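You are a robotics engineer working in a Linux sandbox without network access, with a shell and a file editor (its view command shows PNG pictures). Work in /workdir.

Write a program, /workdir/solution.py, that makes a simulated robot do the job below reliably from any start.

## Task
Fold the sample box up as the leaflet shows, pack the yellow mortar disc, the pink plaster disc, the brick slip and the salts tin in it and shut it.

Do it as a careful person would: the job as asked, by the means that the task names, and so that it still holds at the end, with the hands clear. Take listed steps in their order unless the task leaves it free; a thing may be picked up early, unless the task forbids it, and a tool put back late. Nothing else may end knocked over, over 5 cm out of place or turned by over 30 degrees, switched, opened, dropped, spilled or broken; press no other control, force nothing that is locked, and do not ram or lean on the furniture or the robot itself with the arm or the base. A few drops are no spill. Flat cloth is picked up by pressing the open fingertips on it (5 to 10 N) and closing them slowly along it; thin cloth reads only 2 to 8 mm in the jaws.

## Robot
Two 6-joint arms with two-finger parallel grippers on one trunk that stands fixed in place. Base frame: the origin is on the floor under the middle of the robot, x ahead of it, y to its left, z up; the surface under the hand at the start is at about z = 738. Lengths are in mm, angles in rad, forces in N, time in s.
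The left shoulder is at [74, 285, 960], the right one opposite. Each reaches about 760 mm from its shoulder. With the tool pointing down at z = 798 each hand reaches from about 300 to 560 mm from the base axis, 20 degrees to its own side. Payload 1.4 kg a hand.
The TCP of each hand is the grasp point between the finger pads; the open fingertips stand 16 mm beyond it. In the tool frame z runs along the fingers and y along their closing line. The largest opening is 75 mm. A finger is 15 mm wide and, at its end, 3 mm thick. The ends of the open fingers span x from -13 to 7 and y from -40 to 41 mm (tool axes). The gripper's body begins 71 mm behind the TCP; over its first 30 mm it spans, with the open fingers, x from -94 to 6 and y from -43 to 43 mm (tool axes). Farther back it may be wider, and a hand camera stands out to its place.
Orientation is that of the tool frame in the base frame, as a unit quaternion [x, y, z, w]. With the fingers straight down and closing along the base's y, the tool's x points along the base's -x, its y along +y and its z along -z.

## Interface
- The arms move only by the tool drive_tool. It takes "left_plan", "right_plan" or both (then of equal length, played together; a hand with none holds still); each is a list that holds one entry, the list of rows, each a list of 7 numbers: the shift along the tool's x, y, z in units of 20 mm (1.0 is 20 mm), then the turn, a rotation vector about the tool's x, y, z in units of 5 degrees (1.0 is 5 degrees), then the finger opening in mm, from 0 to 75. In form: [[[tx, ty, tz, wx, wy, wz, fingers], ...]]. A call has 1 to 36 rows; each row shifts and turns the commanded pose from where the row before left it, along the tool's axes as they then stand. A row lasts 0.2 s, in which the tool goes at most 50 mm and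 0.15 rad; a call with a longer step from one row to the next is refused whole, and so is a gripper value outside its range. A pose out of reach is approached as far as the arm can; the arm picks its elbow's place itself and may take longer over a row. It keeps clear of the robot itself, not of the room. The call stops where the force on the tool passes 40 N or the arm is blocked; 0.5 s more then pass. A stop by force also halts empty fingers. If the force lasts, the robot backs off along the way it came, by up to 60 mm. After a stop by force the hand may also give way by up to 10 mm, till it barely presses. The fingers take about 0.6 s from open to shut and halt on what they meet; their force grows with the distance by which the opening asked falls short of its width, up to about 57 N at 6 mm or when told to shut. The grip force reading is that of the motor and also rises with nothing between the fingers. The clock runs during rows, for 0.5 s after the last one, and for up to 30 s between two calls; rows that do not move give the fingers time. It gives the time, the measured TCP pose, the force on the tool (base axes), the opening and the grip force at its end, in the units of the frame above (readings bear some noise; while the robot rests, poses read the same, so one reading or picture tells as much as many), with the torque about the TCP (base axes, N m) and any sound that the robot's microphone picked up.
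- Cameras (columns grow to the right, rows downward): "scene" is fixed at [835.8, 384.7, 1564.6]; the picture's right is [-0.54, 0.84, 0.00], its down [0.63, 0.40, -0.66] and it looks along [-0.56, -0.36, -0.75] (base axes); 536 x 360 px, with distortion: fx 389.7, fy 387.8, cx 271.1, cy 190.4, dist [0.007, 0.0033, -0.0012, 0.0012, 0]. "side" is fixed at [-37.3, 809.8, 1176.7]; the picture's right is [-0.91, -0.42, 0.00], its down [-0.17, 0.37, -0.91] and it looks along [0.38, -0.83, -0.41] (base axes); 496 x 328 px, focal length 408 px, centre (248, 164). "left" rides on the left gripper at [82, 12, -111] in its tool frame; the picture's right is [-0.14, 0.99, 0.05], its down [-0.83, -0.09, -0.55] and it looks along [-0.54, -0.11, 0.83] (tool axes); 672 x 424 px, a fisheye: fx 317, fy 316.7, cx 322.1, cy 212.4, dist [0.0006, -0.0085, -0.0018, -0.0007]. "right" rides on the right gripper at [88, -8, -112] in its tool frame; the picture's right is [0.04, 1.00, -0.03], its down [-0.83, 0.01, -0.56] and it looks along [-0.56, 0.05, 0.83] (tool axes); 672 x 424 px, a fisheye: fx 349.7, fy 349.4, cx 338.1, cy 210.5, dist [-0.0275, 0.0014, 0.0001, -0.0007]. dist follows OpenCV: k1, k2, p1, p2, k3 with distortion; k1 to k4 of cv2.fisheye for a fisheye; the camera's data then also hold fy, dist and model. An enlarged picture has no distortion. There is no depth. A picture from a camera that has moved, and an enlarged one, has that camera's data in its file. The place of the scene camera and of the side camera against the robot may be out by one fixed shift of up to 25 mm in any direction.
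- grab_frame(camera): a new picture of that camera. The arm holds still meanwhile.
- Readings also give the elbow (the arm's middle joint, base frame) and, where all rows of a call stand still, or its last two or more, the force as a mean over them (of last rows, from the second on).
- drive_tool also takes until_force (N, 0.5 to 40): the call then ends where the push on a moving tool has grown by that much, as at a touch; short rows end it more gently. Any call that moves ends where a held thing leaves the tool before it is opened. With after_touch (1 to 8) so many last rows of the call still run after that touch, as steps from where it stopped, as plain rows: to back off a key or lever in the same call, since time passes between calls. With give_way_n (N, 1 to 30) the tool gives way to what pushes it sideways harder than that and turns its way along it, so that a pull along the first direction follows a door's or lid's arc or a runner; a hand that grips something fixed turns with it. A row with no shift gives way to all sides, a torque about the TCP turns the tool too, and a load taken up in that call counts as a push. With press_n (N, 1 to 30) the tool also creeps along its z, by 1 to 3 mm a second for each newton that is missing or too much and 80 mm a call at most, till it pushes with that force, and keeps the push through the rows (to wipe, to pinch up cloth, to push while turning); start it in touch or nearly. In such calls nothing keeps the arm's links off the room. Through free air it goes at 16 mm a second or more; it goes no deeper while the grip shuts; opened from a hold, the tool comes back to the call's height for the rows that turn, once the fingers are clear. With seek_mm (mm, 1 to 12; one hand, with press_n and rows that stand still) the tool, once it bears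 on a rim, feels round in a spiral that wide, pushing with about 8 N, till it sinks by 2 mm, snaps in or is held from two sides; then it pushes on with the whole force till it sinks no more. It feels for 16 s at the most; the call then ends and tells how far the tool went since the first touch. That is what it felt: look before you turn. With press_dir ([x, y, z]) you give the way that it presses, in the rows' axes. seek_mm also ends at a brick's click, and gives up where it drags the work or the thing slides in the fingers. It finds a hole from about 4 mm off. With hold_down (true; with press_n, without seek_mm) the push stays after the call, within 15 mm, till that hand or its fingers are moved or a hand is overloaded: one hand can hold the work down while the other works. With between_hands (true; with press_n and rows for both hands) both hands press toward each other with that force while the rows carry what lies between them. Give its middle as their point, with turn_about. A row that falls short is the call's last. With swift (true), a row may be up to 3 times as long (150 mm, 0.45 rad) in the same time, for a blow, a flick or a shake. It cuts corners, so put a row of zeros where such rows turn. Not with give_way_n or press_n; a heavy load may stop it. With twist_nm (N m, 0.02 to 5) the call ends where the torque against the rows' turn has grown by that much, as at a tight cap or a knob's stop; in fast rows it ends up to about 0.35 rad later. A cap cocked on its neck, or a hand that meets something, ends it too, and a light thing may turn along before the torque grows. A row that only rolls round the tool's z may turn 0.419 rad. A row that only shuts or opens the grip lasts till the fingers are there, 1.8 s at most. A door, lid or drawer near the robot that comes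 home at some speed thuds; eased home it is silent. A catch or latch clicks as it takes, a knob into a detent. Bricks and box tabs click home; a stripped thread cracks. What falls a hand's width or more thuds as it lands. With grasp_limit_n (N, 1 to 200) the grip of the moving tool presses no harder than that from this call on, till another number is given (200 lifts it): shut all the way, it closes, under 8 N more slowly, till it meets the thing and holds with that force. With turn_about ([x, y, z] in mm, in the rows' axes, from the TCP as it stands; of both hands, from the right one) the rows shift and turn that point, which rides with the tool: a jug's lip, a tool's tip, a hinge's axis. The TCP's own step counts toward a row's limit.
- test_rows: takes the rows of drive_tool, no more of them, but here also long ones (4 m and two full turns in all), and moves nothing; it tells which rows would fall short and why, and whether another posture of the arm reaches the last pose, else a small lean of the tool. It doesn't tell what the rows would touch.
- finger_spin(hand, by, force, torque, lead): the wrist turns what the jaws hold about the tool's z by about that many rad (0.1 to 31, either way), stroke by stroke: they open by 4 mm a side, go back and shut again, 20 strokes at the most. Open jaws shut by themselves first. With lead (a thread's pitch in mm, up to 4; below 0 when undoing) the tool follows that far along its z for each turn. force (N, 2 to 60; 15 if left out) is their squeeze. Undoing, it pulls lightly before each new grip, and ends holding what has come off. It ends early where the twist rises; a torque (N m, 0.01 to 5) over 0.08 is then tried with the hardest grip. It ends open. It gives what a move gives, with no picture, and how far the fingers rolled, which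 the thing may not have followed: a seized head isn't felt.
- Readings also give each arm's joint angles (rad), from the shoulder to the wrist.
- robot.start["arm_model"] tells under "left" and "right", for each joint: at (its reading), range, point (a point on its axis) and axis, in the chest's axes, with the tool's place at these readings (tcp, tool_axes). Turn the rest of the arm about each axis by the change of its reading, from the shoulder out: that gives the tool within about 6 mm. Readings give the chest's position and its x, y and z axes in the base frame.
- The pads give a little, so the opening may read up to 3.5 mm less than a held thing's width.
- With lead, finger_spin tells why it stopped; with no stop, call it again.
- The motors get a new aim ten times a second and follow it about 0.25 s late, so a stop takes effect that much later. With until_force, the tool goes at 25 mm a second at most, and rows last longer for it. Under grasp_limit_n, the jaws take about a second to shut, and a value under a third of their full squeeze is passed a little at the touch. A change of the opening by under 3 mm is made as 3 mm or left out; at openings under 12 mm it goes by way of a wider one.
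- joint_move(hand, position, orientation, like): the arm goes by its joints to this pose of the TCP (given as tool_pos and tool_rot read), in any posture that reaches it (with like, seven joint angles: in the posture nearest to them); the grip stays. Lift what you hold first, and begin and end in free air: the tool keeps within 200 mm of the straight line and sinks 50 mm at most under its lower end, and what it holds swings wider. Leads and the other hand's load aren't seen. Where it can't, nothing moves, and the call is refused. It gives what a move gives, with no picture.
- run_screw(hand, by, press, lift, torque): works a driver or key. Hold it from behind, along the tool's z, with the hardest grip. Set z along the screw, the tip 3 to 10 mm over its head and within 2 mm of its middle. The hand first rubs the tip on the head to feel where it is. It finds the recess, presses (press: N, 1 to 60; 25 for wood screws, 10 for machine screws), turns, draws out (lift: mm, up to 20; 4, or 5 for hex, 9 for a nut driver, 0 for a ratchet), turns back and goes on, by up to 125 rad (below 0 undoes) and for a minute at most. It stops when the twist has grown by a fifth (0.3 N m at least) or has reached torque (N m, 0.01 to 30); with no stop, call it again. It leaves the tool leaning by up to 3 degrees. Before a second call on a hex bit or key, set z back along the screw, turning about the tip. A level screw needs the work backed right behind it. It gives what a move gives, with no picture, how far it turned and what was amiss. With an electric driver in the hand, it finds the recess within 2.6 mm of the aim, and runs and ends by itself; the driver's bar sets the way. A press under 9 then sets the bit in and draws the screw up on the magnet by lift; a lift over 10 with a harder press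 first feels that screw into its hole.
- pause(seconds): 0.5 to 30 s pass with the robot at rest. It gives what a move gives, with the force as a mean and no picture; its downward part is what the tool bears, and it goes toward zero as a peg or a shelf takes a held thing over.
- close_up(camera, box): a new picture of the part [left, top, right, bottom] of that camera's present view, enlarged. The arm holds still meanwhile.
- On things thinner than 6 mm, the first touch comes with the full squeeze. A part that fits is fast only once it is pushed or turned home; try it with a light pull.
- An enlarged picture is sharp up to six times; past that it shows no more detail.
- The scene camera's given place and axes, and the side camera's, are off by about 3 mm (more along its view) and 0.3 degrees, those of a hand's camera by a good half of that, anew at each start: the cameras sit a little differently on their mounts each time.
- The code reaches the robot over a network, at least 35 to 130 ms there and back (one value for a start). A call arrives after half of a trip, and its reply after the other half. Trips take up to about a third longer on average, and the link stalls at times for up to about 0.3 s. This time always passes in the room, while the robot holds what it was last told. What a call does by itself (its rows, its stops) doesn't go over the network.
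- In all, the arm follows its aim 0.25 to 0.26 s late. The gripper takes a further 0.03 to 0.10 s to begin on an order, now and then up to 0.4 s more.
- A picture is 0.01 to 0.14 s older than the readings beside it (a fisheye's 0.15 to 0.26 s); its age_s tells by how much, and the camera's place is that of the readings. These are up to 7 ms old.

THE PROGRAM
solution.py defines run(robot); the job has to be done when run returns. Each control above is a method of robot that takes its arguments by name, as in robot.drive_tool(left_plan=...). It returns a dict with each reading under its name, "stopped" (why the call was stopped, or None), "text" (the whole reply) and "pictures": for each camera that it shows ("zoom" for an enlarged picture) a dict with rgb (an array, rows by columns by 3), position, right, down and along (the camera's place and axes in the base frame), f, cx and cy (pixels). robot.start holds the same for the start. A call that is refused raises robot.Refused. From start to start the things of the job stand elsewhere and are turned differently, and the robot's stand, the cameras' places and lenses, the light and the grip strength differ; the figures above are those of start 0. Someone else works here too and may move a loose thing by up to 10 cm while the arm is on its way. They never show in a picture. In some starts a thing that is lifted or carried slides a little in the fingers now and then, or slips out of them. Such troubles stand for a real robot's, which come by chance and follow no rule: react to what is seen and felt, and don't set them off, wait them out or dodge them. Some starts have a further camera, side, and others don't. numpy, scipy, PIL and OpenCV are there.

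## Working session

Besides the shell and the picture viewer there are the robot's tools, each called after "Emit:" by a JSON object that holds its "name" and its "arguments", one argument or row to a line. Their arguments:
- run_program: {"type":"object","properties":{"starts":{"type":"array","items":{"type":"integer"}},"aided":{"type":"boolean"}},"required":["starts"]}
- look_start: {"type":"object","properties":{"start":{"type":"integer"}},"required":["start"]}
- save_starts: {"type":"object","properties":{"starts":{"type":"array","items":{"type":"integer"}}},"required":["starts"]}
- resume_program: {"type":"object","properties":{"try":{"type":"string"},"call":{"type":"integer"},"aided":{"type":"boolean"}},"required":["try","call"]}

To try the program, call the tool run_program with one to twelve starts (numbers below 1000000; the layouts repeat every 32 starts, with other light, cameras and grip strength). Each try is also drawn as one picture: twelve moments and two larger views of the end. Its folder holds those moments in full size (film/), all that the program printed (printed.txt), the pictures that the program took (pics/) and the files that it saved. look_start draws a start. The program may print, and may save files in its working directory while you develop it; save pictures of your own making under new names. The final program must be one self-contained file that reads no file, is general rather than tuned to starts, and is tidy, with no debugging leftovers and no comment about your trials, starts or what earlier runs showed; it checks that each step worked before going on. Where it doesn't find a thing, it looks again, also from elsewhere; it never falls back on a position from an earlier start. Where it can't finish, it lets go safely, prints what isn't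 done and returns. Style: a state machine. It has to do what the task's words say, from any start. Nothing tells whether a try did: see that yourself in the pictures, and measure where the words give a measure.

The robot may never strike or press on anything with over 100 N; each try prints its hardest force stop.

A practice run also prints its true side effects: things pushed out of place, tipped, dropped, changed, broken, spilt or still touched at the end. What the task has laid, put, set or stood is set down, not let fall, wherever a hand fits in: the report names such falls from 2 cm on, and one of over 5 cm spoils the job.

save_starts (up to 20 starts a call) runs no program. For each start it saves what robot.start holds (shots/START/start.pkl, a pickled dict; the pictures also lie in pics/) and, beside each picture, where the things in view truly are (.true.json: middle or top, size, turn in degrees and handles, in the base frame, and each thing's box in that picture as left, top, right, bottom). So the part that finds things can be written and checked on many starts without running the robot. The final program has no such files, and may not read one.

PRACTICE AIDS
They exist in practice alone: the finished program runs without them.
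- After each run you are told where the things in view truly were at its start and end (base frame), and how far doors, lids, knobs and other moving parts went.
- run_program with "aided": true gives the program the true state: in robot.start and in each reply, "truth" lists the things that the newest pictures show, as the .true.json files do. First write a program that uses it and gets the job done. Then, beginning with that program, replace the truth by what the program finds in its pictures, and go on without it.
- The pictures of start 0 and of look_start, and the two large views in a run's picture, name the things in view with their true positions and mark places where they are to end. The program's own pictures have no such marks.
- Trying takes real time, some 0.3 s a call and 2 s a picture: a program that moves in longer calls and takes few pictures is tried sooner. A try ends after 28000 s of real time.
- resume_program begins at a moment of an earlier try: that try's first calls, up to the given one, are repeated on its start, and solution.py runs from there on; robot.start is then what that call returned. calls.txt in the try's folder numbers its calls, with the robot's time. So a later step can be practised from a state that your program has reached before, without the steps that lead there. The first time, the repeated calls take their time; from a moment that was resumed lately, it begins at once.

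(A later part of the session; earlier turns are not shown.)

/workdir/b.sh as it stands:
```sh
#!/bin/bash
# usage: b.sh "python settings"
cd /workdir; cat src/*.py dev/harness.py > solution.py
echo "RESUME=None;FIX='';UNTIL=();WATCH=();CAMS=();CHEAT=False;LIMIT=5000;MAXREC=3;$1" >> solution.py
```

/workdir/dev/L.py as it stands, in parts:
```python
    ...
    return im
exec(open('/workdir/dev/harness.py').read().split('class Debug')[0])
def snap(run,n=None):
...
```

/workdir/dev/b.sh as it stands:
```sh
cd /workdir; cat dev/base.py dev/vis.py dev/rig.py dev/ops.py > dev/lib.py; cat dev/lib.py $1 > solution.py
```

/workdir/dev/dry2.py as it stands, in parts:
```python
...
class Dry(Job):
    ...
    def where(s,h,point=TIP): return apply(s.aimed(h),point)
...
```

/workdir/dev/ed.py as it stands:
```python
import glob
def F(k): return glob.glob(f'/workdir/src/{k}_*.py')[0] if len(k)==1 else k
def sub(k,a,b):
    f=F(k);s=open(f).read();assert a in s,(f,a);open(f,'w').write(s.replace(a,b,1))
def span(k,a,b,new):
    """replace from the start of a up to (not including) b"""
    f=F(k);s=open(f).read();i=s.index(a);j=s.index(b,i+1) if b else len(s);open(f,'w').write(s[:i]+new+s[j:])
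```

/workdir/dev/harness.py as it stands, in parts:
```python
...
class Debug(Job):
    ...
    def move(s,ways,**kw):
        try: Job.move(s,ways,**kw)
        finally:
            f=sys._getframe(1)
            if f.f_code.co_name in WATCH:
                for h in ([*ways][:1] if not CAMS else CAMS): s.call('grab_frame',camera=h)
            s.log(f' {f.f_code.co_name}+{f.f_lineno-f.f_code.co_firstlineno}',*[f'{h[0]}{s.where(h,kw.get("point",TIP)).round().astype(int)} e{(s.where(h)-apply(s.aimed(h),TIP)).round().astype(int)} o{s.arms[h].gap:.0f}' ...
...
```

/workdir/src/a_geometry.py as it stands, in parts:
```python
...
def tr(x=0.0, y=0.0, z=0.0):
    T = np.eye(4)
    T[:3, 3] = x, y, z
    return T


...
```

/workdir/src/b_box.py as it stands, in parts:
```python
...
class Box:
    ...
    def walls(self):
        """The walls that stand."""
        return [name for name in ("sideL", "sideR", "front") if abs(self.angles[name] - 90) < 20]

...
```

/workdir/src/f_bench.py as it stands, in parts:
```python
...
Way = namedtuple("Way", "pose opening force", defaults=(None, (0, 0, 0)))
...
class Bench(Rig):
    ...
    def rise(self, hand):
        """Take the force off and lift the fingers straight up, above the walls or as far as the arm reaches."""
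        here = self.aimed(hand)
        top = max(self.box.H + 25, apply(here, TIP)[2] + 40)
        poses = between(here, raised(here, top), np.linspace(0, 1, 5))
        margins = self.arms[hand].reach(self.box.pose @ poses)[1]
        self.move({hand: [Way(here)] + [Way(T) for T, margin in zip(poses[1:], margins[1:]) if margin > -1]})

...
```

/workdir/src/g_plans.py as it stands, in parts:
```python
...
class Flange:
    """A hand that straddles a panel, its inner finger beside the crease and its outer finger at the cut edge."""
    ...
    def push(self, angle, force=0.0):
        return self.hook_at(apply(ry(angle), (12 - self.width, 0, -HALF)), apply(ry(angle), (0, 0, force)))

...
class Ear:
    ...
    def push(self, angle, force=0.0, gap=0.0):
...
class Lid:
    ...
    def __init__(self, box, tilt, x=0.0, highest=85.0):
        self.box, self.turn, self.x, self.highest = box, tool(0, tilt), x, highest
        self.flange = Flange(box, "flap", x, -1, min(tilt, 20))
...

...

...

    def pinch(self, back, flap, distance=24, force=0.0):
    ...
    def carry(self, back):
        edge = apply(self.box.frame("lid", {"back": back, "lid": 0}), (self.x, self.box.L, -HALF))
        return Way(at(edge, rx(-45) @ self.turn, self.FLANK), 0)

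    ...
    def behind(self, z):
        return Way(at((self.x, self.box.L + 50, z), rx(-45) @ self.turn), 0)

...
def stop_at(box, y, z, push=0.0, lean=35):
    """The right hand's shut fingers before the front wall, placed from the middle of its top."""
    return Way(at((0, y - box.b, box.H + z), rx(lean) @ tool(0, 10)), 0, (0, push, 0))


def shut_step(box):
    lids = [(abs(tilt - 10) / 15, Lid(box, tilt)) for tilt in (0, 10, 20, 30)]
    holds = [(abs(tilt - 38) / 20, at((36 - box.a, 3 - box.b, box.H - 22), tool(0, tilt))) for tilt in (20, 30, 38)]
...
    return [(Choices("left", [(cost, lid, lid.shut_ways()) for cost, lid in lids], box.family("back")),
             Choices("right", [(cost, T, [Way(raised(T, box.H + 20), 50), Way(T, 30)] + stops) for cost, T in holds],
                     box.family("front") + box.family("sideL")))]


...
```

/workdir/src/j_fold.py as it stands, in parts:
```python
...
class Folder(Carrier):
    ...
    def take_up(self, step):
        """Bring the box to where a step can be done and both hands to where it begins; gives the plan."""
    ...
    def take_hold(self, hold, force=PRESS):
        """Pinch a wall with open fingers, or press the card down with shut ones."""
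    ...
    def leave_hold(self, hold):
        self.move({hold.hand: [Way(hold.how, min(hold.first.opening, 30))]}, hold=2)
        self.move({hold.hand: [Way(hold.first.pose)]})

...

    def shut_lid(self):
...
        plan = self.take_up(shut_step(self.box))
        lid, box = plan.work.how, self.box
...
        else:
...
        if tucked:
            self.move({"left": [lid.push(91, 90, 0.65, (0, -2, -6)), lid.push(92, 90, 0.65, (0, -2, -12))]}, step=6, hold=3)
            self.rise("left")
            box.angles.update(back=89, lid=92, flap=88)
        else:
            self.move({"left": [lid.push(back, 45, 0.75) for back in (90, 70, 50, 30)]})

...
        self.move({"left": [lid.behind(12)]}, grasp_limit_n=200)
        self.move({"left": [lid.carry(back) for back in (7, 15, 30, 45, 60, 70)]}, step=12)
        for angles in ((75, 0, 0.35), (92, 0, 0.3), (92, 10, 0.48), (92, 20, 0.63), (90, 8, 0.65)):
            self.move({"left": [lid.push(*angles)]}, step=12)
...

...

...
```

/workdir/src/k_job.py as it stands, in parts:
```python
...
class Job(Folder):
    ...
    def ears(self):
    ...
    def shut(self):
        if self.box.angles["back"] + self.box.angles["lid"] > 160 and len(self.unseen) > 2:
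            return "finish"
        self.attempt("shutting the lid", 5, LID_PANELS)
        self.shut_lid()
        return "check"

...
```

```bash
cd /workdir; cat src/e_track.py; cat src/i_carry.py
```

```text
# --------------------------------------------------------------------------
# Following the box as it is moved and folded
# --------------------------------------------------------------------------

FOLD_RANGES = {"side": (0, 135), "front ear": (-70, 140), "back ear": (-70, 140), "wing": (0, 135), "front": (0, 92),
               "top": (0, 95), "inner": (0, 125), "back": (0, 95), "lid": (-50, 96), "flap": (-10, 125)}


def moved(lines, T):
    """Lines as they lie at each of the poses."""
    return lines @ np.swapaxes(T[..., None, :3, :3], -1, -2) + T[..., None, None, :3, 3] * [[1], [1], [0]]


class Sight:
    """The edges in a view, to be matched with those of the box."""

    def __init__(self, view, box):
        self.view, self.box = view, box
        self.placing = inv(view.pose()) @ box.pose
        image = np.log(cv2.GaussianBlur(view.rgb.astype(np.float32), (0, 0), 1.0) + 20)
        square = (slopes(np.dstack([image[..., 1], 1.5 * tint(image)]), view.blocked == 0) ** 2).sum(-1)
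        grain = square / (np.sqrt(abs(square)) + 0.02) ** 2
        self.sharp = self.grain = np.dstack([grain.real, grain.imag]).astype(np.float32)

    def blur(self, pixels):
        self.grain = cv2.GaussianBlur(self.sharp, (0, 0), pixels) * np.float32(np.hypot(1, pixels / 2.5))

    def open_to(self, lines, names):
        return ~self.box.hides(lines[..., :2, :].mean(-2), inv(self.placing)[:3, 3], names)

    def explain(self, lines):
        """Edges along these lines count for little from now on."""
        mask = np.ones(self.grain.shape[:2], np.float32)
        for *points, along in moved(lines, self.placing):
            for X in filter(self.view.shows, points):
                cv2.line(mask, *np.round(self.view.project(np.array([X - 4 * along, X + 4 * along]))).astype(int).tolist(), 0.45, 5)
        self.grain = self.grain * cv2.blur(mask, (3, 3))[..., None]

    def match(self, T, lines):
        """For each pose and each line: above zero where an edge runs that way, zero out of view."""
        first, second, along = np.moveaxis(moved(lines, self.placing @ T), 2, 0)
        pixels = self.view.project(np.array([first, second, first + along]))
        way = (pixels[2] - pixels[0]) @ (1j, 1) * norm(first, axis=-1) / self.view.lens["f"]
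        grain = np.array([cv2.remap(self.grain, u.astype(np.float32), None, cv2.INTER_LINEAR) for u in pixels[:2]]) @ (1, 1j)
        fits = -(grain * np.exp(-2j * np.angle(way))).real
        return self.view.shows(first) * np.minimum(abs(way), 1) * (0.7 * fits.max(0) + 0.4 * fits.min(0) - 0.2)


def slide_by(steps):
    """Poses from rows of x, y and turn about the pivot; the turn is given as the way in mm of the blank's ends."""
    return at(np.add(PIVOT, steps * (1, 1, 0)), rz(steps[:, 2] / 4), PIVOT)


def match_place(sights, names, reach, start=(0, 0, 0)):
    """The slide (x, y, turn) within reach that fits the named panels to the sights best; and the points' matches."""
    box = sights[0].box
    lines = np.vstack([moved(box.lines(name), T) for name, T in box.frames().items() if name in names])
    lines[:, :2, 2] = np.maximum(lines[:, :2, 2], HALF)
    shown = [lines[sight.open_to(lines, box.panels)] for sight in sights]
    step = 0.8 * np.sqrt(reach)
    best, count = np.array(start, float), int(reach / step)
    while True:
        steps = best + step * np.array(list(product(range(-count, count + 1), repeat=3)))
        every, matches = 1 + count // 4, []
        for sight, lines in zip(sights, shown):
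            sight.blur(max(0.7, 0.7 * step))
            matches.append(sight.match(slide_by(steps), lines[::every]))
        matches = np.hstack(matches)
        k = (every * matches.sum(1) - 3 * norm(steps - start, axis=1) / reach).argmax()
        best, step, count = steps[k], step / 2, 2
        if step < 0.3:
            return best, matches[k], shown


def match_folds(sights, names, name="floor", bases=np.eye(4)[None], merits=np.zeros(1)):
    """For each given pose of a panel's parent: the best match of the panel and all that hang from it, and their angles.

    Only the named panels may have turned. With each angle comes the match of that panel's family.
    """
    box = sights[0].box
    panel, now = box.panels[name], box.angles[name]
    fixed = set(box.panels) - {member for other in names for member in box.family(other)}
    angles = np.arange(*FOLD_RANGES[name.rstrip("LR")], 15 if name == "top" else 2.0) if name in names else np.array([now])
    T = (bases[:, None] @ panel.crease @ ry(angles) @ inv(panel.crease)).reshape(-1, 4, 4)
    doubt = 1 + 0.04 * sum(len(box.marks[member]) for member in box.family(name))
    score = np.tile(-doubt * np.minimum(abs(angles - now) / 40, 1), len(bases))
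    lines = box.lines(name)
    if name not in fixed and len(lines):
        placed = moved(lines, T)
        score += sum((sight.match(T, lines) * sight.open_to(placed, fixed)).sum(1) for sight in sights)
        score -= (placed[..., 0, 2] < -5).sum(1)
    merits = np.repeat(merits, len(angles)) + score
    children = [child for child, p in box.panels.items() if p.parent == name and not fixed >= set(box.family(child))]
    kept = np.argsort(-merits)[:40 if children else 400]
    score, results = score[kept], [{} for _ in kept]
    for child in children:
        gains, found = match_folds(sights, names, child, T[kept], merits[kept])
        score += gains
        for result, more in zip(results, found):
            result.update(more)
    best, found = np.full(len(bases), -50.0), [{}] * len(bases)
    for k, total, result in zip(kept, score, results):
        base, turn = divmod(k, len(angles))
        if total > best[base]:
            best[base], found[base] = total, {name: (angles[turn], total), **result}
    return best, found


# --------------------------------------------------------------------------
# Moving the samples
# --------------------------------------------------------------------------

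Grip = namedtuple("Grip", "worth hand pose opening")
GRASP = (-2.0, 0.0, 9.0)


class Carrier(Watcher):
    """Takes the samples from place to place."""

    def grips(self, name):
        """The ways to take a sample by its sides, the best first."""
        sample = self.samples[name]
        if sample.radius:
            sides = [(azimuth, 2 * sample.radius) for azimuth in range(-180, 180, 15)]
        else:
            sides = [(yaw_of(sample.pose) + 90 * k, 2 * sample.half[1 - k % 2]) for k in range(4)]
        grips = []
        for tilt in (-20, -10, 0, 10, 20, 30, 38, 46):
            height = 3.5 + 7 * np.cos(np.radians(tilt)) + 9 * np.sin(np.radians(abs(tilt)))
            for azimuth, width in sides:
                pose = at(apply(sample.pose, (0, 0, height - SAMPLE_HEIGHT)), tool(azimuth, tilt), GRASP)
                opening = min(75, width + 18)
                for hand, arm in self.arms.items():
                    q, margin = arm.reach(np.array([pose, tr(0, 0, 45) @ pose]))
                    if margin.min() > 0 and opening > width + 7:
                        worth = min(margin.min(), self.clearance(hand, q, opening, alone=True, fingers=6).min(), AMPLE)
                        if worth > 0:
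                            grips.append(Grip(worth - abs(tilt) / 20 - 2 * (width > 58), hand, pose, opening))
        return sorted(grips, key=lambda grip: -grip.worth)

    def carrying_way(self, sample, grip, goal):
        """Tool poses that take a sample from its grip to the goal, no higher than is needed; None if there are none."""
        arm = self.arms[grip.hand]
        change = inv(grip.pose) @ goal
        count = int(max(norm(change[:3, 3]) / 12, norm(turn_of(change)) / 5)) + 2
        level = between(grip.pose, goal, np.linspace(0, 1, count), GRASP)
        heights = np.array([16, 36, self.box.H + 14])
        poses = np.array([tr(0, 0, z) @ level for z in heights])
        q, margin = arm.reach(poses)
        rim = apply(poses[:, :, None] @ inv(grip.pose), sample.foot())
        free = ((self.clearance(grip.hand, q, grip.opening - 14, alone=True) > 3) & (margin > 0)
                & (self.distance(rim).min(-1) > np.minimum(10, 3 * np.minimum(range(count), range(count)[::-1]) - 2)))
        steps = np.pad(free.argmax(0), 2, mode="edge")
        steps = np.max([steps[k:k + count] for k in range(5)], 0)
        return poses[steps, range(count)] if free[steps, range(count)].all() else None

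    def plan_carry(self, name, places, costs):
        """The best grip on a sample that takes it to one of the places: the grip, the way and the tool's last pose."""
        sample, options = self.samples[name], []
        grips = self.grips(name)
        with self.without(name):
            for grip in grips:
                goals = places @ inv(sample.pose) @ grip.pose
                arm = self.arms[grip.hand]
                q, margin = arm.reach(goals)
                worth = np.where(margin > 1, np.minimum(margin, AMPLE), -99) - costs - abs(q[:, 5] - arm.reach(grip.pose)[0][5]) / 200
                best = np.argsort(-worth)[:min(50, (margin > 1).sum())]
                gaps = self.clearance(grip.hand, q[best], grip.opening - 8, alone=True, fingers=6)
                worth = np.where(gaps > 0, grip.worth + worth[best] + np.minimum(gaps, AMPLE), -99)
                options += [(worth[k], grip, goals[best[k]]) for k in np.argsort(-worth)[:3] if gaps[k] > 0]
            for _, grip, goal in sorted(options, key=lambda option: -option[0])[:80]:
                way = self.carrying_way(sample, grip, goal)
                if way is not None:
                    return grip, way, goal
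        return None

    def carry(self, name, places, costs):
        """Set a sample down at one of the places. Tells whether the hands found a way to do that."""
        for _ in range(4):
            plan = self.plan_carry(name, places, costs)
            if not plan:
                return False
            grip, way, goal = plan
            self.make_way(grip.hand, way)
            self.travel(grip.hand, tr(0, 0, 45) @ grip.pose, 75)
            before = self.samples[name]
            seen = self.samples_in(self.look([grip.hand]), [name], before.pose[:3, 3], 25).get(name)
            if not seen:
                self.seek(name)
                continue
            self.samples[name] = seen
            turn = wrap(yaw_of(seen.pose) - yaw_of(before.pose), 180)
            if norm(seen.pose[:3, 3] - before.pose[:3, 3]) < 4 and abs(turn) < 7:
                self.transfer(name, grip, way, goal)
                return True
        raise Trouble(f"the {name} doesn't keep its place")

    def transfer(self, name, grip, way, goal):
        hand, arm, sample, to_box = grip.hand, self.arms[grip.hand], self.samples[name], inv(self.box.pose)
        self.move({hand: [Way(to_box @ tr(0, 0, z) @ grip.pose, grip.opening) for z in (22, 0)]}, step=10, hold=1)
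        self.move({hand: [Way(to_box @ grip.pose, 0)]}, hold=4, grasp_limit_n=18)
        if arm.gap < 32:
            raise Trouble(f"the fingers missed the {name}")
        try:
            self.move({hand: [Way(to_box @ T, 0) for T in way]}, step=14, point=GRASP)
            self.move({hand: [Way(to_box @ goal, 0), Way(to_box @ goal, 0, down(2))]}, step=8, hold=1)
        finally:
            pose = arm.pose() @ inv(grip.pose) @ sample.pose
            self.samples[name] = sample._replace(pose=tr(*pose[:2, 3], sample.pose[2, 3]) @ rz(yaw_of(pose)))
        if arm.gap < 32:
            raise Trouble(f"the {name} slipped out of the fingers")
        self.move({hand: [Way(to_box @ goal, min(75, arm.gap + 11))]}, hold=2, grasp_limit_n=200)
        self.rise(hand)

    def set_aside(self, name, X, radii):
        """Put a sample where it is easy to take, near the table's right edge and clear of the given balls."""
        sample = self.samples[name]
        spots = level_grid(np.arange(180, 640, 25), np.arange(-700, 300, 25), sample.pose[2, 3]).reshape(-1, 3)
        spots = spots[(self.table.inside(spots) > 55) & (self.table.room(spots) > 80)]
        gaps = [other.distance(spots) - 60 for key, other in self.samples.items() if key != name]
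        distance, k = KDTree(X).query(spots, 4)
        spots = spots[np.min(gaps + [(distance - radii[k]).min(1) - 60], 0) > 0]
        costs = ((spots[:, :2] @ self.table.edges[1, :2] - self.table.edges[1, 2]) / 40
                 + abs(norm(spots[:, :2] - ROOT["right"][:2, 3], axis=1) - 350) / 100
                 + norm(spots - sample.pose[:3, 3], axis=1) / 300)
        turns = range(-90, 91, 30)
        places = np.array([tr(*spot) @ rz(yaw_of(sample.pose) + turn) for spot in spots for turn in turns])
        return self.carry(name, places, np.repeat(costs, len(turns)))

    def shove(self, name, shifts):
        """Slide a sample with a fingertip on its top, by one of the shifts, each given with its cost."""
        sample, options = self.samples[name], []
        top = sample.pose[:3, 3]
        for (hand, arm), (cost, shift), tilt, roll in product(self.arms.items(), shifts, range(0, 66, 8), (0, 90, -90)):
            out = top - arm.root[:3, 3]
            start = at(top + 8 * shift / norm(shift), tool(np.degrees(np.arctan2(out[1], out[0])), tilt, roll))
            poses = np.array([tr(0, 0, 35) @ start, start, tr(*shift) @ start, tr(*shift + (0, 0, 35)) @ start])
            q, margin = arm.reach(poses)
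            if margin.min() > 0:
                with self.without(name):
                    gap = min(self.clearance(hand, q, 0.0, alone=True).min(), self.distance(sample.foot() + shift + (0, 0, 9)).min() - 6)
                if gap > 0:
                    options.append((min(margin.min(), 3 * gap, AMPLE) - cost - tilt / 50, hand, poses, shift))
        if not options:
            raise Trouble(f"the {name} is out of reach")
        _, hand, poses, shift = max(options, key=lambda option: option[0])
        self.make_way(hand, poses)
        self.travel(hand, poses[0], 0)
        _, start, end, above = inv(self.box.pose) @ poses
        pull = down(5) + 2.5 * (shift / norm(shift)) @ self.box.pose[:3, :3]
        self.move({hand: [Way(start, 0), Way(start, 0, down(5)), Way(start, 0, pull), Way(end, 0, pull), Way(end), Way(above)]}, step=8)
        self.seek(name)

    def draw_near(self, name):
        """Slide a sample that the fingers can't take towards where the right hand works best."""
        place = self.samples[name].pose[:3, 3]
        shifts = [apply(rz(azimuth), (length, 0, 0)) for azimuth in range(0, 360, 30) for length in (70, 40)]
        self.shove(name, [(norm((place + shift)[:2] - (400, -250)) / 20, shift) for shift in shifts
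                          if self.table.inside(place + shift) > 45 and self.table.room(place + shift) > 35])

    def misplacement(self, name):
        """The shift that takes a packed sample clear of where wings and flap come down."""
        box = self.box
        foot = apply(inv(box.pose), self.samples[name].foot())[:, :2]
        shift = np.maximum((13 - box.a, 16 - box.b) - foot.min(0), 0) + np.minimum((box.a - 13, box.b + 9) - foot.max(0), 0)
        return box.pose[:3, :2] @ (shift + 6 * np.sign(shift))

    def footprint(self, goal):
        """Balls that cover the table where the box lies, and where it passes on its way to the goal."""
        poses = between(self.box.pose, goal, np.linspace(0, 1, 12), PIVOT)
        X = apply(poses[:, None], self.box.shadow()).reshape(-1, 3)
        return X, np.full(len(X), 5.0)

    def make_room(self, *sweeps):
        """Set aside the samples that lie in the sweeps. Tells whether there were any."""
        X, radii = (np.concatenate(part) for part in zip(*sweeps))
        names = [name for name, sample in self.samples.items()
                 if not self.is_packed(name) and (sample.distance(X) - radii).min() < 8]
        if names and not any([self.set_aside(name, X, radii) for name in names]):
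            self.draw_near(names[0])
        return bool(names)

    def berths(self, name):
        """Places for a sample near the box's corners, clear of where wings and flap come down, and their costs."""
        box, sample, places, costs = self.box, self.samples[name], [], []
        for yaw in range(0, 360, 15 if sample.radius else 90):
            reach = sample.radius + (sample.half if yaw % 180 == 0 else sample.half[::-1])
            for sx, sy, ix, iy in product((-1, 1), (-1, 1), (0, 6), (0, 6)):
                middle = np.array([sx, sy]) * ((box.a - 19 - ix, box.b - 20 - iy) - reach) + (0, 5)
                place = box.pose @ tr(*middle, HALF + SAMPLE_HEIGHT) @ rz(yaw)
                foot = sample._replace(pose=place).foot()
                gap = min([other.distance(foot).min() for key, other in self.samples.items() if key != name], default=99)
                if gap > 2:
                    places.append(place)
                    costs.append((ix + iy) / 8 - 0.3 * (sx + sy) + max(0, 8 - gap) / 3 + (reach[1] > reach[0]))
        return np.array(places), np.array(costs)
```

```bash
cd /workdir; cat dev/L.py; cat > /tmp/e1.py <<'EOF'
import sys; sys.path.insert(0,'/workdir/dev')
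from ed import *
span('j','    def shut_lid(self):',None,'''    def shut_lid(self):
        """Swing the lid over while the right hand keeps the box in place, tuck the flap in and press the lid home."""
        plan = self.take_up(shut_step(self.box))
        lid, box = plan.work.how, self.box
        if box.angles["back"] < 25:
            self.raise_lid(lid, plan.hold)
        else:
            self.right_lid(lid, plan.hold)
        box.angles.update(back=52, lid=45, flap=65)
        tucked = self.hook_flap(lid) and self.tuck_flap(lid)
        self.move({"right": [stop_at(box, 9, 6, 0, 30), stop_at(box, -5, 25, 0, 30)]}, step=4)
        self.move({"right": [stop_at(box, -40, 30), stop_at(box, -70, 40)]})
        if tucked:
            self.move({"left": [lid.push(91, 90, 0.65, (0, -2, -6)), lid.push(92, 90, 0.65, (0, -2, -12))]}, step=6, hold=3)
            self.rise("left")
            box.angles.update(back=89, lid=92, flap=88)
        else:
            self.move({"left": [lid.push(back, 45, 0.75) for back in (90, 70, 50, 30)]})

    def raise_lid(self, lid, hold):
        """Lift the lid off the table and over the box."""
        self.take_hold(hold)
        self.move({"left": [lid.behind(12)]}, grasp_limit_n=200)
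        self.move({"left": [lid.carry(back) for back in (7, 15, 30, 45, 60, 70)]}, step=12)
        for angles in ((75, 0, 0.35), (92, 0, 0.3), (92, 10, 0.48), (92, 20, 0.63), (90, 8, 0.65)):
            self.move({"left": [lid.push(*angles)]}, step=12)
        self.leave_hold(hold)
        self.block_front(hold)
        self.move({"left": [lid.push(92, angle, 0.65) for angle in np.linspace(20, lid.ajar, 4)]}, step=12)

    def right_lid(self, lid, hold):
        """Bring a lid that stands half open over the box: the back wall goes first, so that the wings pass the ears."""
        back, angle = self.box.angles["back"], min(self.box.angles["lid"], 50)
        self.block_front(hold)
        self.move({"left": [lid.push(back, angle - 45, 0.6), lid.push(back - 15, angle - 20, 0.2)]}, grasp_limit_n=200)
        self.move({"left": [lid.push(back, angle, 0.12) for back in np.linspace(back, 95, 4)]}, step=8)
        self.move({"left": [lid.push(94, angle + 5, 0.3), lid.push(92, lid.ajar, 0.65)]}, step=10)

    def block_front(self, hold):
        self.move({"right": [Way(tr(0, -70, 0) @ hold.first.pose)]
                   + [stop_at(self.box, y, z) for y, z in ((-60, 20), (-20, -14), (-4, -14))]})

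    def hook_flap(self, lid):
        """Bend the flap down with the fingers' flank till their tip is behind the front wall, like a shoehorn."""
        box = self.box
        if lid.felt(self.where("left")) < lid.ajar - 10:
            self.move({"right": [stop_at(box, -30, -10), stop_at(box, -30, 25)]})
            return False
        self.move({"right": [stop_at(box, -25, -10), stop_at(box, -35, 20, 0, 40)]})
        for more in (0, 9, 18):
            self.move({"right": [stop_at(box, y + more, z, push, lean) for y, z, push, lean in
                                 ((-8, 20, 0, 40), (5, 14, 1, 38), (18, 6, 2, 30), (22, -9, 2, 24))]}, step=5, hold=2)
            _, y, z = self.where("right") - (0, -box.b, box.H)
            if y > 10 and z < -2:
                box.pose = box.pose @ tr(0, more)
                return True
        return False

    def tuck_flap(self, lid):
        """Press the lid down ever harder, till the flap has slid along the fingers and behind the front wall."""
        box = self.box
        for k in range(10):
            angle = min(lid.ajar + 4 * (k + 1), 84)
            self.move({"left": [lid.push(91, angle, 0.65, (0, -1, -1 - k))],
                       "right": [stop_at(box, 19, -8, 1.5, np.interp(angle, (72, 82), (24, 32)))]}, step=5)
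            if lid.felt(self.where("left")) > lid.angle_at(box.w - 12):
                return True
        return False


''')
sub('g','''        self.flange = Flange(box, "flap", x, -1, min(tilt, 20))
''','''        self.flange = Flange(box, "flap", x, -1, min(tilt, 20))
        self.ajar = self.angle_at(box.w + 27)

    def angle_at(self, height):
        """The lid's angle at which its end is that high above the walls."""
        return np.degrees(np.arccos(height / (self.box.L - self.box.f)))

    def felt(self, tip):
        """The lid's angle, from the place of a fingertip that presses on it."""
        return np.degrees(np.arctan2(self.box.b - tip[1], tip[2] - self.box.H - 2))
''')
sub('g','0, (0, push, push / 2))','0, (0, push, 0))')
sub('g','stops = [stop_at(box, -60, -14), stop_at(box, -45, 45)]','stops = [stop_at(box, -60, -14), stop_at(box, -35, 20, 0, 40), stop_at(box, -70, 40)]')
sub('k','> 165 and','> 160 and')
EOF
python3 /tmp/e1.py; ./b.sh "RESUME=('072_start17',560);MAXREC=4;LIMIT=400"
```

```text
import glob,pickle,json,time,sys,os
os.environ['OMP_NUM_THREADS']='1'
for _f in sorted(glob.glob('/workdir/src/*.py')): exec(compile(open(_f).read(),_f,'exec'))
np.set_printoptions(precision=1,suppress=True,linewidth=220)
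def make(cls,d): o=cls.__new__(cls);o.__dict__.update(d);return o
def start(s): return pickle.load(open(f'/workdir/shots/{s%32}/start.pkl','rb'))
def truth0(s): return {t['name']:t for f in glob.glob(f'/workdir/shots/{s%32}/pics/*.true.json') for t in json.load(open(f))['things']}
def survey(s):
    T,V=pickle.load(open(f'runs/060_start{s}/survey.pkl','rb'));arms={h:Arm(h,start(s)) for h in HANDS}
    V=[make(View,{**v,'arm':arms[v['arm']]}) for v in V]
    b=spot_blank(V,[USUAL_SIZE*k for k in (.93,1,1.07)],range(-90,91,4));q=adjust(b,arms,V,(40,40,30,30,20,20,12,12,8,5,3,3))
    return T,arms,V,b,q
def tile(I,n,name='dev/m.png'):
    I=list(I)+[I[0]*0]*(-len(I)%n);cv2.imwrite(name,np.vstack([np.hstack(I[i:i+n]) for i in range(0,len(I),n)])[...,::-1])
def remask(v):
    X,r=arm_balls(v.arm.root,v.arm.joints(v.state),75.);X=apply(inv(v.pose()),X)
    for p,u,r in zip(X,v.project(X),1.3*r+2):
        if p[2]>.3*norm(p) and norm(p)>2.5*r: cv2.circle(v.blocked,tuple(int(a) for a in u),int(v.lens['f']*r/norm(p)),1,-1)
def mosaic(V,b,tb=None,S={},c=2.6):
    import warnings;warnings.simplefilter('ignore')
    G=level_grid(np.arange(950,50,-c),np.arange(720,-640,-c),b.pose[2,3]);C,K=map(np.array,zip(*[v.plan(G) for v in V]));C[~K]=np.nan
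    im=np.nan_to_num(np.exp(np.nanmedian(C,0))-8).clip(0,255).astype(np.uint8)
    if tb: im[abs(tb.inside(G))<2]=(0,255,0);im[abs(tb.room(G)-3)<2]=(255,0,0)
    for n,s in S.items(): G[...,2]=s.pose[2,3]-5;im[abs(s.distance(G)-6)<1.5]={'y':(255,255,0),'p':(255,0,255),'b':(255,0,0),'s':(0,255,255)}[n[0]]
    return im
exec(open('/workdir/dev/harness.py').read().split('class Debug')[0])
def snap(run,n=None):
    S=pickle.load(open(f'/workdir/runs/{run}/snap.pkl','rb'));j=Job.__new__(Job);j.__dict__.update(thaw(pickle.loads(S[n or max(S)])));return j
def data(run):
    f=open(f'/workdir/runs/{run}/data.pkl','rb')
    while True:
        try: d=pickle.load(f)
        except Exception: return
        d['arms']=thaw(d['arms']);d['box']=thaw(d['box']);d['samples']=thaw(d['samples'])
        d['views']=[make(View,{**v,'arm':d['arms'][v['arm']],'rgb':cv2.imdecode(v['rgb'],1),'blocked':cv2.imdecode(v['blocked'],0)}) for v in d['views']];yield d
def tbox(d):
    b=Box(d['box'].size,None);t=d['truth']['sample box'];P=d['G']@tr(*t['centre'])@rz(t['yaw']);b.pose=tr(*P[:2,3],d['box'].pose[2,3])@rz(yaw_of(P));b.angles.update(d['ang']);return b
def marks(v,b,k=1.0):
    s=Sight(v,b);im=cv2.resize(v.rgb,None,fx=k,fy=k,interpolation=cv2.INTER_CUBIC);s.blur(.7)
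    for n,T in b.frames().items():
        L=b.lines(n)
        if not len(L): continue
        m=s.match(T[None],L)[0]*s.open_to(moved(L,T),b.panels)
        for u,q in zip((v.project(apply(s.placing@T,L[:,0]))+.5)*k,m):
            if q: cv2.circle(im,(int(u[0]),int(u[1])),1,(0,255,0) if q>.3 else (255,255,0) if q>0 else (255,0,0),-1)
    return im
```

Emit:
{"name": "resume_program", "arguments": {
  "try": "072_start17",
  "call": 560,
  "aided": true
}}

```text
start 17: the program ran to its end; ended at 1229 s after 35 calls; force stops 0; side effects: none; picture: runs/073_start17/film.png
truly, at the start (base frame, mm): sample box middle [538.0, -62.0, 746.0], turned 33.0 degrees; yellow mortar disc middle [669.0, -314.0, 753.0], turned 82.0 degrees; sample box inside top [537.0, -60.0, 747.0], turned 33.0 degrees; pink plaster disc middle [286.0, -341.0, 753.0], turned -72.0 degrees; brick slip middle [437.0, -295.0, 753.0], turned 19.0 degrees; salts tin middle [344.0, -265.0, 753.0], turned 160.0 degrees; sample box left lid wing middle [319.0, 62.0, 746.0], turned to 0.0 degrees (shut 90.0, open 0.0); sample box left back ear middle [372.0, -38.0, 746.0], turned to 0.0 degrees (shut 90.0, open 0.0); sample box lid middle [418.0, 122.0, 746.0], turned to 0.0 degrees (shut 90.0, open 0.0); sample box left side middle [432.0, -130.0, 746.0], turned to 0.0 degrees (shut 90.0, open 0.0); sample box back wall middle [476.0, 32.0, 746.0], turned to -0.0 degrees (shut 90.0, open 0.0); sample box lid flap middle [362.0, 208.0, 746.0], turned to -0.0 degrees (shut 90.0, open 0.0); sample box left front ear middle [492.0, -223.0, 746.0], turned to -0.0 degrees (shut 90.0, open 0.0); sample box right lid wing middle [513.0, 188.0, 746.0], turned to 0.0 degrees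 (shut 90.0, open 0.0); sample box right back ear middle [583.0, 99.0, 746.0], turned to 0.0 degrees (shut 90.0, open 0.0); sample box front wall middle [599.0, -156.0, 746.0], turned to -0.0 degrees (shut 90.0, open 0.0)
truly, at the end (base frame, mm): sample box middle [463.0, -118.0, 746.0], turned 9.0 degrees; yellow mortar disc middle [522.0, -148.0, 756.0], turned 61.0 degrees; sample box inside top [462.0, -116.0, 747.0], turned 9.0 degrees; pink plaster disc middle [401.0, -83.0, 756.0], turned -34.0 degrees; brick slip middle [494.0, -65.0, 756.0], turned 8.0 degrees; salts tin middle [410.0, -160.0, 756.0], turned 103.0 degrees; sample box left front ear middle [407.0, -208.0, 774.0], turned to 89.6 degrees (shut 90.0, open 0.0); sample box wall top middle [475.0, -198.0, 803.0], turned to 80.4 degrees (shut 90.0, open 0.0); sample box left side middle [366.0, -132.0, 774.0], turned to 89.7 degrees (shut 90.0, open 0.0); sample box left lid wing middle [372.0, -127.0, 778.0], turned to 96.6 degrees (shut 90.0, open 0.0); sample box front wall middle [475.0, -201.0, 774.0], turned to 89.6 degrees (shut 90.0, open 0.0); sample box inner wall middle [474.0, -194.0, 776.0], turned to 98.7 degrees (shut 90.0, open 0.0); sample box lid flap middle [473.0, -189.0, 773.0], turned to 85.9 degrees (shut 90.0, open 0.0); sample box lid middle [462.0, -111.0, 800.0], turned to 93.9 degrees (shut 90.0, open 0.0); sample box left back ear middle [383.0, -49.0, 774.0], turned to 90.7 degrees (shut 90.0, open 0.0); sample box right front ear middle [541.0, -188.0, 774.0], turned to 89.6 degrees (shut 90.0, open 0.0)
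truly, parts that move: sample box left lid wing turns from 90 (shut) to 0 (open) degrees: 0 at the start, 0 to 162.7 on the way, 96.6 at the end; sample box left back ear turns from 90 (shut) to 0 (open) degrees: 0 at the start, -56.7 to 172 on the way, 90.7 at the end; sample box lid turns from 90 (shut) to 0 (open) degrees: 0 at the start, -1.3 to 93.9 on the way, 93.9 at the end; sample box left side turns from 90 (shut) to 0 (open) degrees: 0 at the start, 0 to 154.3 on the way, 89.7 at the end; sample box back wall turns from 90 (shut) to 0 (open) degrees: -0 at the start, -0.3 to 90.6 on the way, 88 at the end; sample box lid flap turns from 90 (shut) to 0 (open) degrees: -0 at the start, -0 to 119.3 on the way, 85.9 at the end; sample box left front ear turns from 90 (shut) to 0 (open) degrees: -0 at the start, -48.7 to 172 on the way, 89.6 at the end; sample box right lid wing turns from 90 (shut) to 0 (open) degrees: 0 at the start, 0 to 164.2 on the way, 97.5 at the end
595 done real=90 {}
```

```bash
cd /workdir; tail -n +13 runs/073_start17/log.txt | cut -c1-170; ./b.sh "RESUME=('072_start9',611);MAXREC=4;LIMIT=400"
```

```text
575  leave_hold+2 r[-62 -86  74] e[ 0 -5 -2] o30  box[ 1. -7. -1.]
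576  block_front+1 r[ -3 -93  37] e[-3 -6 -5] o0  box[ 1. -6. -1.]
577  raise_lid+9 l[  2  -2 104] e[ 2  5 -1] o0 lid=59 back=91 box[ 1. -6. -1.]
578  hook_flap+6 r[   0 -118   79] e[0 1 3] o0  box[ 1. -6. -1.]
579  hook_flap+8 r[ -1 -60  43] e[-1  2 -4] o0 lid=61 back=89 flap=112 box[ 1. -6. -1.]
580  tuck_flap+5 l[  3  -6 102] e[3 3 1] o0 r[ -1 -66  42] e[-1 -1 -6] o0 back=91 flap=110 box[ 1. -6. -1.]
581  tuck_flap+5 l[ 3 -9 96] e[3 2 1] o0 r[ -1 -67  42] e[-1 -3 -6] o0 lid=66 box[ 1. -6. -1.]
582  tuck_flap+5 l[  3 -11  91] e[3 3 3] o0 r[ -2 -68  40] e[-2 -3 -8] o0 lid=69 box[ 1. -6. -1.]
583  tuck_flap+5 l[  3 -15  84] e[3 1 3] o0 r[ -2 -69  40] e[-2 -4 -8] o0 lid=73 flap=114 box[ 2. -7. -1.]
584  tuck_flap+5 l[  4 -15  80] e[4 2 6] o0 r[ -2 -68  41] e[-2 -3 -7] o0 lid=75 flap=117 box[ 2. -7. -1.]
585  shut_lid+10 r[ -1 -88  80] e[-1  1 -1] o0 lid=88 back=88 flap=91 box[ 1. -9.  0.]
586  shut_lid+11 r[  -2 -154   94] e[-2  0 -2] o0  box[ 1. -9.  0.]
587  shut_lid+13 l[  1 -20  54] e[ 1  0 -2] o0 lid=93 back=89 flap=87 box[ 1. -9.  0.]
588  rise+6 l[  0 -19  95] e[ 0  1 -2] o0  box[ 1. -9.  0.]
593 track [ 458. -106.] 9 q0.34/297 back:94/88(42) lid:80/94(44) flap:68/86(21) beL:98/91 | beL=91 box[-0. -7.  1.]
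593 samples yello None/[ 517. -142.] pink  None/[396. -78.] brick None/[489. -60.] salts None/[ 406. -155.]
593 === shut t=1221 real=87
593 === finish t=1221 real=87
!! 595 done real=90 {}
```

Emit:
{"name": "resume_program", "arguments": {
  "try": "072_start9",
  "call": 611,
  "aided": true
}}

```text
start 9: the program ran to its end; ended at 1338 s after 35 calls; force stops 1, the hardest at 40 N; side effects: none; picture: runs/074_start9/film.png
truly, at the start (base frame, mm): sample box middle [485.0, -46.0, 750.0], turned 9.0 degrees; yellow mortar disc middle [432.0, -298.0, 758.0], turned -17.0 degrees; sample box inside top [485.0, -45.0, 752.0], turned 9.0 degrees; pink plaster disc middle [287.0, -111.0, 758.0], turned 149.0 degrees; brick slip middle [341.0, -335.0, 759.0], turned 45.0 degrees; salts tin middle [347.0, -221.0, 758.0], turned 52.0 degrees; sample box left back ear middle [349.0, 47.0, 750.0], turned to 0.0 degrees (shut 90.0, open 0.0); sample box left side middle [366.0, -64.0, 750.0], turned to 0.0 degrees (shut 90.0, open 0.0); sample box left lid wing middle [343.0, 159.0, 750.0], turned to 0.0 degrees (shut 90.0, open 0.0); sample box left front ear middle [383.0, -175.0, 750.0], turned to -0.0 degrees (shut 90.0, open 0.0); sample box back wall middle [468.0, 65.0, 750.0], turned to -0.0 degrees (shut 90.0, open 0.0); sample box lid middle [452.0, 172.0, 750.0], turned to 0.0 degrees (shut 90.0, open 0.0); sample box front wall middle [502.0, -158.0, 750.0], turned to -0.0 degrees (shut 90.0, open 0.0); sample box inner wall middle [511.0, -215.0, 750.0], turned to -0.0 degrees (shut 90.0, open 0.0); sample box wall top middle [506.0, -187.0, 750.0], turned to -0.0 degrees (shut 90.0, open 0.0); sample box lid flap middle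 [437.0, 273.0, 750.0], turned to 0.0 degrees (shut 90.0, open 0.0)
truly, at the end (base frame, mm): sample box middle [433.0, -77.0, 750.0], turned 0.0 degrees; yellow mortar disc middle [381.0, -113.0, 761.0], turned -32.0 degrees; sample box inside top [433.0, -75.0, 752.0], turned 0.0 degrees; pink plaster disc middle [382.0, -37.0, 761.0], turned 135.0 degrees; brick slip middle [480.0, -114.0, 762.0], turned 0.0 degrees; salts tin middle [478.0, -26.0, 761.0], turned 51.0 degrees; sample box left front ear middle [367.0, -160.0, 776.0], turned to 89.6 degrees (shut 90.0, open 0.0); sample box wall top middle [433.0, -160.0, 803.0], turned to 79.9 degrees (shut 90.0, open 0.0); sample box front wall middle [433.0, -164.0, 777.0], turned to 89.6 degrees (shut 90.0, open 0.0); sample box inner wall middle [433.0, -157.0, 778.0], turned to 99.2 degrees (shut 90.0, open 0.0); sample box lid flap middle [433.0, -152.0, 774.0], turned to 85.3 degrees (shut 90.0, open 0.0); sample box left side middle [339.0, -77.0, 777.0], turned to 90.2 degrees (shut 90.0, open 0.0); sample box left lid wing middle [346.0, -73.0, 779.0], turned to 99.2 degrees (shut 90.0, open 0.0); sample box right front ear middle [498.0, -160.0, 776.0], turned to 89.6 degrees (shut 90.0, open 0.0); sample box lid middle [433.0, -70.0, 799.0], turned to 94.5 degrees (shut 90.0, open 0.0); sample box left back ear middle [367.0, 6.0, 776.0], turned to 89.9 degrees (shut 90.0, open 0.0)
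truly, parts that move: sample box left back ear turns from 90 (shut) to 0 (open) degrees: 0 at the start, -56.4 to 172 on the way, 89.9 at the end; sample box left side turns from 90 (shut) to 0 (open) degrees: 0 at the start, 0 to 154 on the way, 90.2 at the end; sample box left lid wing turns from 90 (shut) to 0 (open) degrees: 0 at the start, 0 to 167.6 on the way, 99.2 at the end; sample box left front ear turns from 90 (shut) to 0 (open) degrees: -0 at the start, -49.1 to 172 on the way, 89.6 at the end; sample box back wall turns from 90 (shut) to 0 (open) degrees: -0 at the start, -0.3 to 90.6 on the way, 87.8 at the end; sample box lid turns from 90 (shut) to 0 (open) degrees: 0 at the start, -1.2 to 94.5 on the way, 94.5 at the end; sample box front wall turns from 90 (shut) to 0 (open) degrees: -0 at the start, -0.1 to 90.7 on the way, 89.6 at the end; sample box inner wall turns from 90 (shut) to 0 (open) degrees: -0 at the start, -0 to 111.3 on the way, 99.2 at the end
646 done real=92 {}
```

```bash
cd /workdir; tail -n +13 runs/074_start9/log.txt | cut -c1-170; ./b.sh "RESUME=('072_start17',616);MAXREC=4;LIMIT=400"
```

```text
626  leave_hold+2 r[-59 -88  70] e[ 0 -4 -2] o30 back=87 box[ 1. -5. -1.]
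627  block_front+1 r[  1 -95  37] e[ 1 -4 -1] o0  box[ 1. -4. -1.]
628  raise_lid+9 l[ 1 -6 97] e[ 1  4 -1] o0 back=91 lid=64 box[ 1. -4. -1.]
629  hook_flap+6 r[  -1 -123   69] e[-1 -1 -2] o0  box[ 1. -4. -1.]
630  hook_flap+8 r[ -2 -63  41] e[-2  2 -1] o0 back=86 lid=70 flap=109 box[ 1. -4. -1.]
631  tuck_flap+5 l[ 1 -9 96] e[1 2 3] o0 r[ -2 -68  41] e[-2  0 -3] o0 back=87 flap=107 box[ 1. -4. -1.]
632  tuck_flap+5 l[  1 -13  92] e[1 1 5] o0 r[ -2 -69  41] e[-2 -1 -3] o0 back=90 flap=109 box[ 1. -4. -1.]
633  tuck_flap+5 l[  2 -16  87] e[2 0 7] o0 r[ -2 -71  38] e[-2 -3 -5] o0  box[ 1. -4. -1.]
634  tuck_flap+5 l[  2 -18  77] e[2 0 5] o0 r[ -3 -71  38] e[-3 -3 -5] o0 lid=77 flap=116 box[ 1. -4. -1.]
635  tuck_flap+5 l[  2 -19  75] e[ 2  1 10] o0 r[ -3 -71  38] e[-3 -3 -5] o0 flap=117 box[ 1. -4. -1.]
636  shut_lid+10 r[ -1 -93  74] e[-1 -1 -3] o0 back=88 lid=94 flap=86 box[-0. -7. -1.]
637  shut_lid+11 r[  -1 -158   89] e[-1 -1 -3] o0  box[-0. -7. -1.]
638  shut_lid+13 l[ -1 -22  52] e[-1 -1  0] o0 back=90 lid=92 flap=88 box[-0. -7. -1.]
639  rise+6 l[  0 -21  90] e[ 0  0 -2] o0 back=88 lid=94 flap=85 box[-0. -7. -1.]
644 track [430. -86.] -1 q0.34/335 back:88/88(45) lid:94/94(43) flap:88/85(18) | beL=90
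644 samples yello None/[ 377. -119.] pink  None/[380. -43.] brick None/[ 476. -122.] salts None/[476. -34.]
644 === shut t=1331 real=89
644 === finish t=1331 real=89
!! 646 done real=92 {}
```

Emit:
{"name": "resume_program", "arguments": {
  "try": "072_start17",
  "call": 616,
  "aided": true
}}

```text
start 17: the program ran to its end; ended at 1310 s after 27 calls; force stops 0; side effects: none; picture: runs/075_start17/film.png
truly, at the start (base frame, mm): sample box middle [538.0, -62.0, 746.0], turned 33.0 degrees; yellow mortar disc middle [669.0, -314.0, 753.0], turned 82.0 degrees; sample box inside top [537.0, -60.0, 747.0], turned 33.0 degrees; pink plaster disc middle [286.0, -341.0, 753.0], turned -72.0 degrees; brick slip middle [437.0, -295.0, 753.0], turned 19.0 degrees; salts tin middle [344.0, -265.0, 753.0], turned 160.0 degrees; sample box left lid wing middle [319.0, 62.0, 746.0], turned to 0.0 degrees (shut 90.0, open 0.0); sample box left back ear middle [372.0, -38.0, 746.0], turned to 0.0 degrees (shut 90.0, open 0.0); sample box lid middle [418.0, 122.0, 746.0], turned to 0.0 degrees (shut 90.0, open 0.0); sample box left side middle [432.0, -130.0, 746.0], turned to 0.0 degrees (shut 90.0, open 0.0); sample box back wall middle [476.0, 32.0, 746.0], turned to -0.0 degrees (shut 90.0, open 0.0); sample box lid flap middle [362.0, 208.0, 746.0], turned to -0.0 degrees (shut 90.0, open 0.0); sample box left front ear middle [492.0, -223.0, 746.0], turned to -0.0 degrees (shut 90.0, open 0.0); sample box right lid wing middle [513.0, 188.0, 746.0], turned to 0.0 degrees (shut 90.0, open 0.0); sample box right back ear middle [583.0, 99.0, 746.0], turned to 0.0 degrees (shut 90.0, open 0.0); sample box front wall middle [599.0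, -156.0, 746.0], turned to -0.0 degrees (shut 90.0, open 0.0)
truly, at the end (base frame, mm): sample box wall top middle [466.0, -165.0, 803.0], turned to 82.9 degrees (shut 90.0, open 0.0); sample box left side middle [359.0, -96.0, 774.0], turned to 89.7 degrees (shut 90.0, open 0.0); sample box front wall middle [466.0, -168.0, 774.0], turned to 89.5 degrees (shut 90.0, open 0.0); sample box left lid wing middle [366.0, -91.0, 777.0], turned to 96.2 degrees (shut 90.0, open 0.0); sample box inner wall middle [465.0, -161.0, 775.0], turned to 96.3 degrees (shut 90.0, open 0.0); sample box lid flap middle [465.0, -156.0, 773.0], turned to 85.9 degrees (shut 90.0, open 0.0); sample box lid middle [455.0, -78.0, 800.0], turned to 94.0 degrees (shut 90.0, open 0.0); sample box back wall middle [446.0, 0.0, 774.0], turned to 88.0 degrees (shut 90.0, open 0.0); sample box right side middle [553.0, -73.0, 774.0], turned to 91.2 degrees (shut 90.0, open 0.0)
truly, parts that move: sample box left lid wing turns from 90 (shut) to 0 (open) degrees: 0 at the start, 0 to 96.8 on the way, 96.2 at the end; sample box left back ear turns from 90 (shut) to 0 (open) degrees: 0 at the start, 0 to 94.7 on the way, 90.7 at the end; sample box lid turns from 90 (shut) to 0 (open) degrees: 0 at the start, -1.2 to 94 on the way, 94 at the end; sample box left side turns from 90 (shut) to 0 (open) degrees: 0 at the start, 0 to 89.7 on the way, 89.7 at the end; sample box back wall turns from 90 (shut) to 0 (open) degrees: -0 at the start, -0 to 90.6 on the way, 88 at the end; sample box lid flap turns from 90 (shut) to 0 (open) degrees: -0 at the start, -0 to 117.3 on the way, 85.9 at the end; sample box left front ear turns from 90 (shut) to 0 (open) degrees: -0 at the start, -0 to 89.6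 on the way, 89.6 at the end; sample box right lid wing turns from 90 (shut) to 0 (open) degrees: 0 at the start, 0 to 97.8 on the way, 97.4 at the end
643 done real=59 {}
```

```bash
cd /workdir; head -40 runs/075_start17/log.txt | cut -c1-170
```

```text
616 === shut t=1254 real=0
616 plan 5.0 left [451. -77.] 7 here 0s
621 track [452. -76.] 7 q0.25/387 beL:98/89 | 
622  block_front+1 r[  0 -88  40] e[ 0  0 -2] o0 
623  right_lid+4 l[ -1 150  56] e[-1  0  0] o0 
624  right_lid+5 l[ 2 71 70] e[ 2  3 -2] o0 lid=47 back=90
625  right_lid+6 l[  0  -4 103] e[ 0  4 -3] o0 lid=62
626  hook_flap+6 r[  -3 -121   75] e[-3 -2 -1] o0 
627  hook_flap+8 r[ -2 -61  46] e[-2  1 -1] o0 lid=68 back=85 flap=104
628  tuck_flap+5 l[  1  -7 102] e[1 1 1] o0 r[ -3 -64  45] e[-3  1 -3] o0 
629  tuck_flap+5 l[ 1 -9 97] e[1 2 2] o0 r[ -3 -65  44] e[-3  0 -4] o0 lid=71 back=87
630  tuck_flap+5 l[  1 -14  96] e[1 0 8] o0 r[ -3 -66  43] e[-3 -1 -5] o0 lid=68 back=90 flap=107
631  tuck_flap+5 l[  2 -17  85] e[ 2 -1  4] o0 r[ -4 -64  42] e[-4  1 -6] o0 lid=74 flap=114
632  tuck_flap+5 l[  2 -18  78] e[2 0 4] o0 r[ -4 -65  43] e[-4  0 -5] o0 lid=78 flap=117
633  shut_lid+10 r[ -1 -90  78] e[-1 -1 -3] o0 lid=89 back=88 flap=90 box[-2. -3.  0.]
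634  shut_lid+11 r[   0 -154   96] e[0 0 0] o0  box[-2. -3.  0.]
635  shut_lid+13 l[  0 -19  54] e[ 0  1 -3] o0 lid=92 back=90 flap=88
636  rise+6 l[  0 -20  97] e[0 0 1] o0 lid=94 back=88 flap=86 box[-2. -3.  0.]
641 track [452. -80.] 8 q0.37/300 back:88/88(60) lid:94/94(55) flap:80/86(27) beL:98/91 | beL=91
641 samples yello None/[ 511. -116.] pink  None/[390. -46.] brick None/[484. -30.] salts None/[ 398. -125.]
641 === shut t=1303 real=55
641 === finish t=1303 real=55
!! 643 done real=59 {}
```

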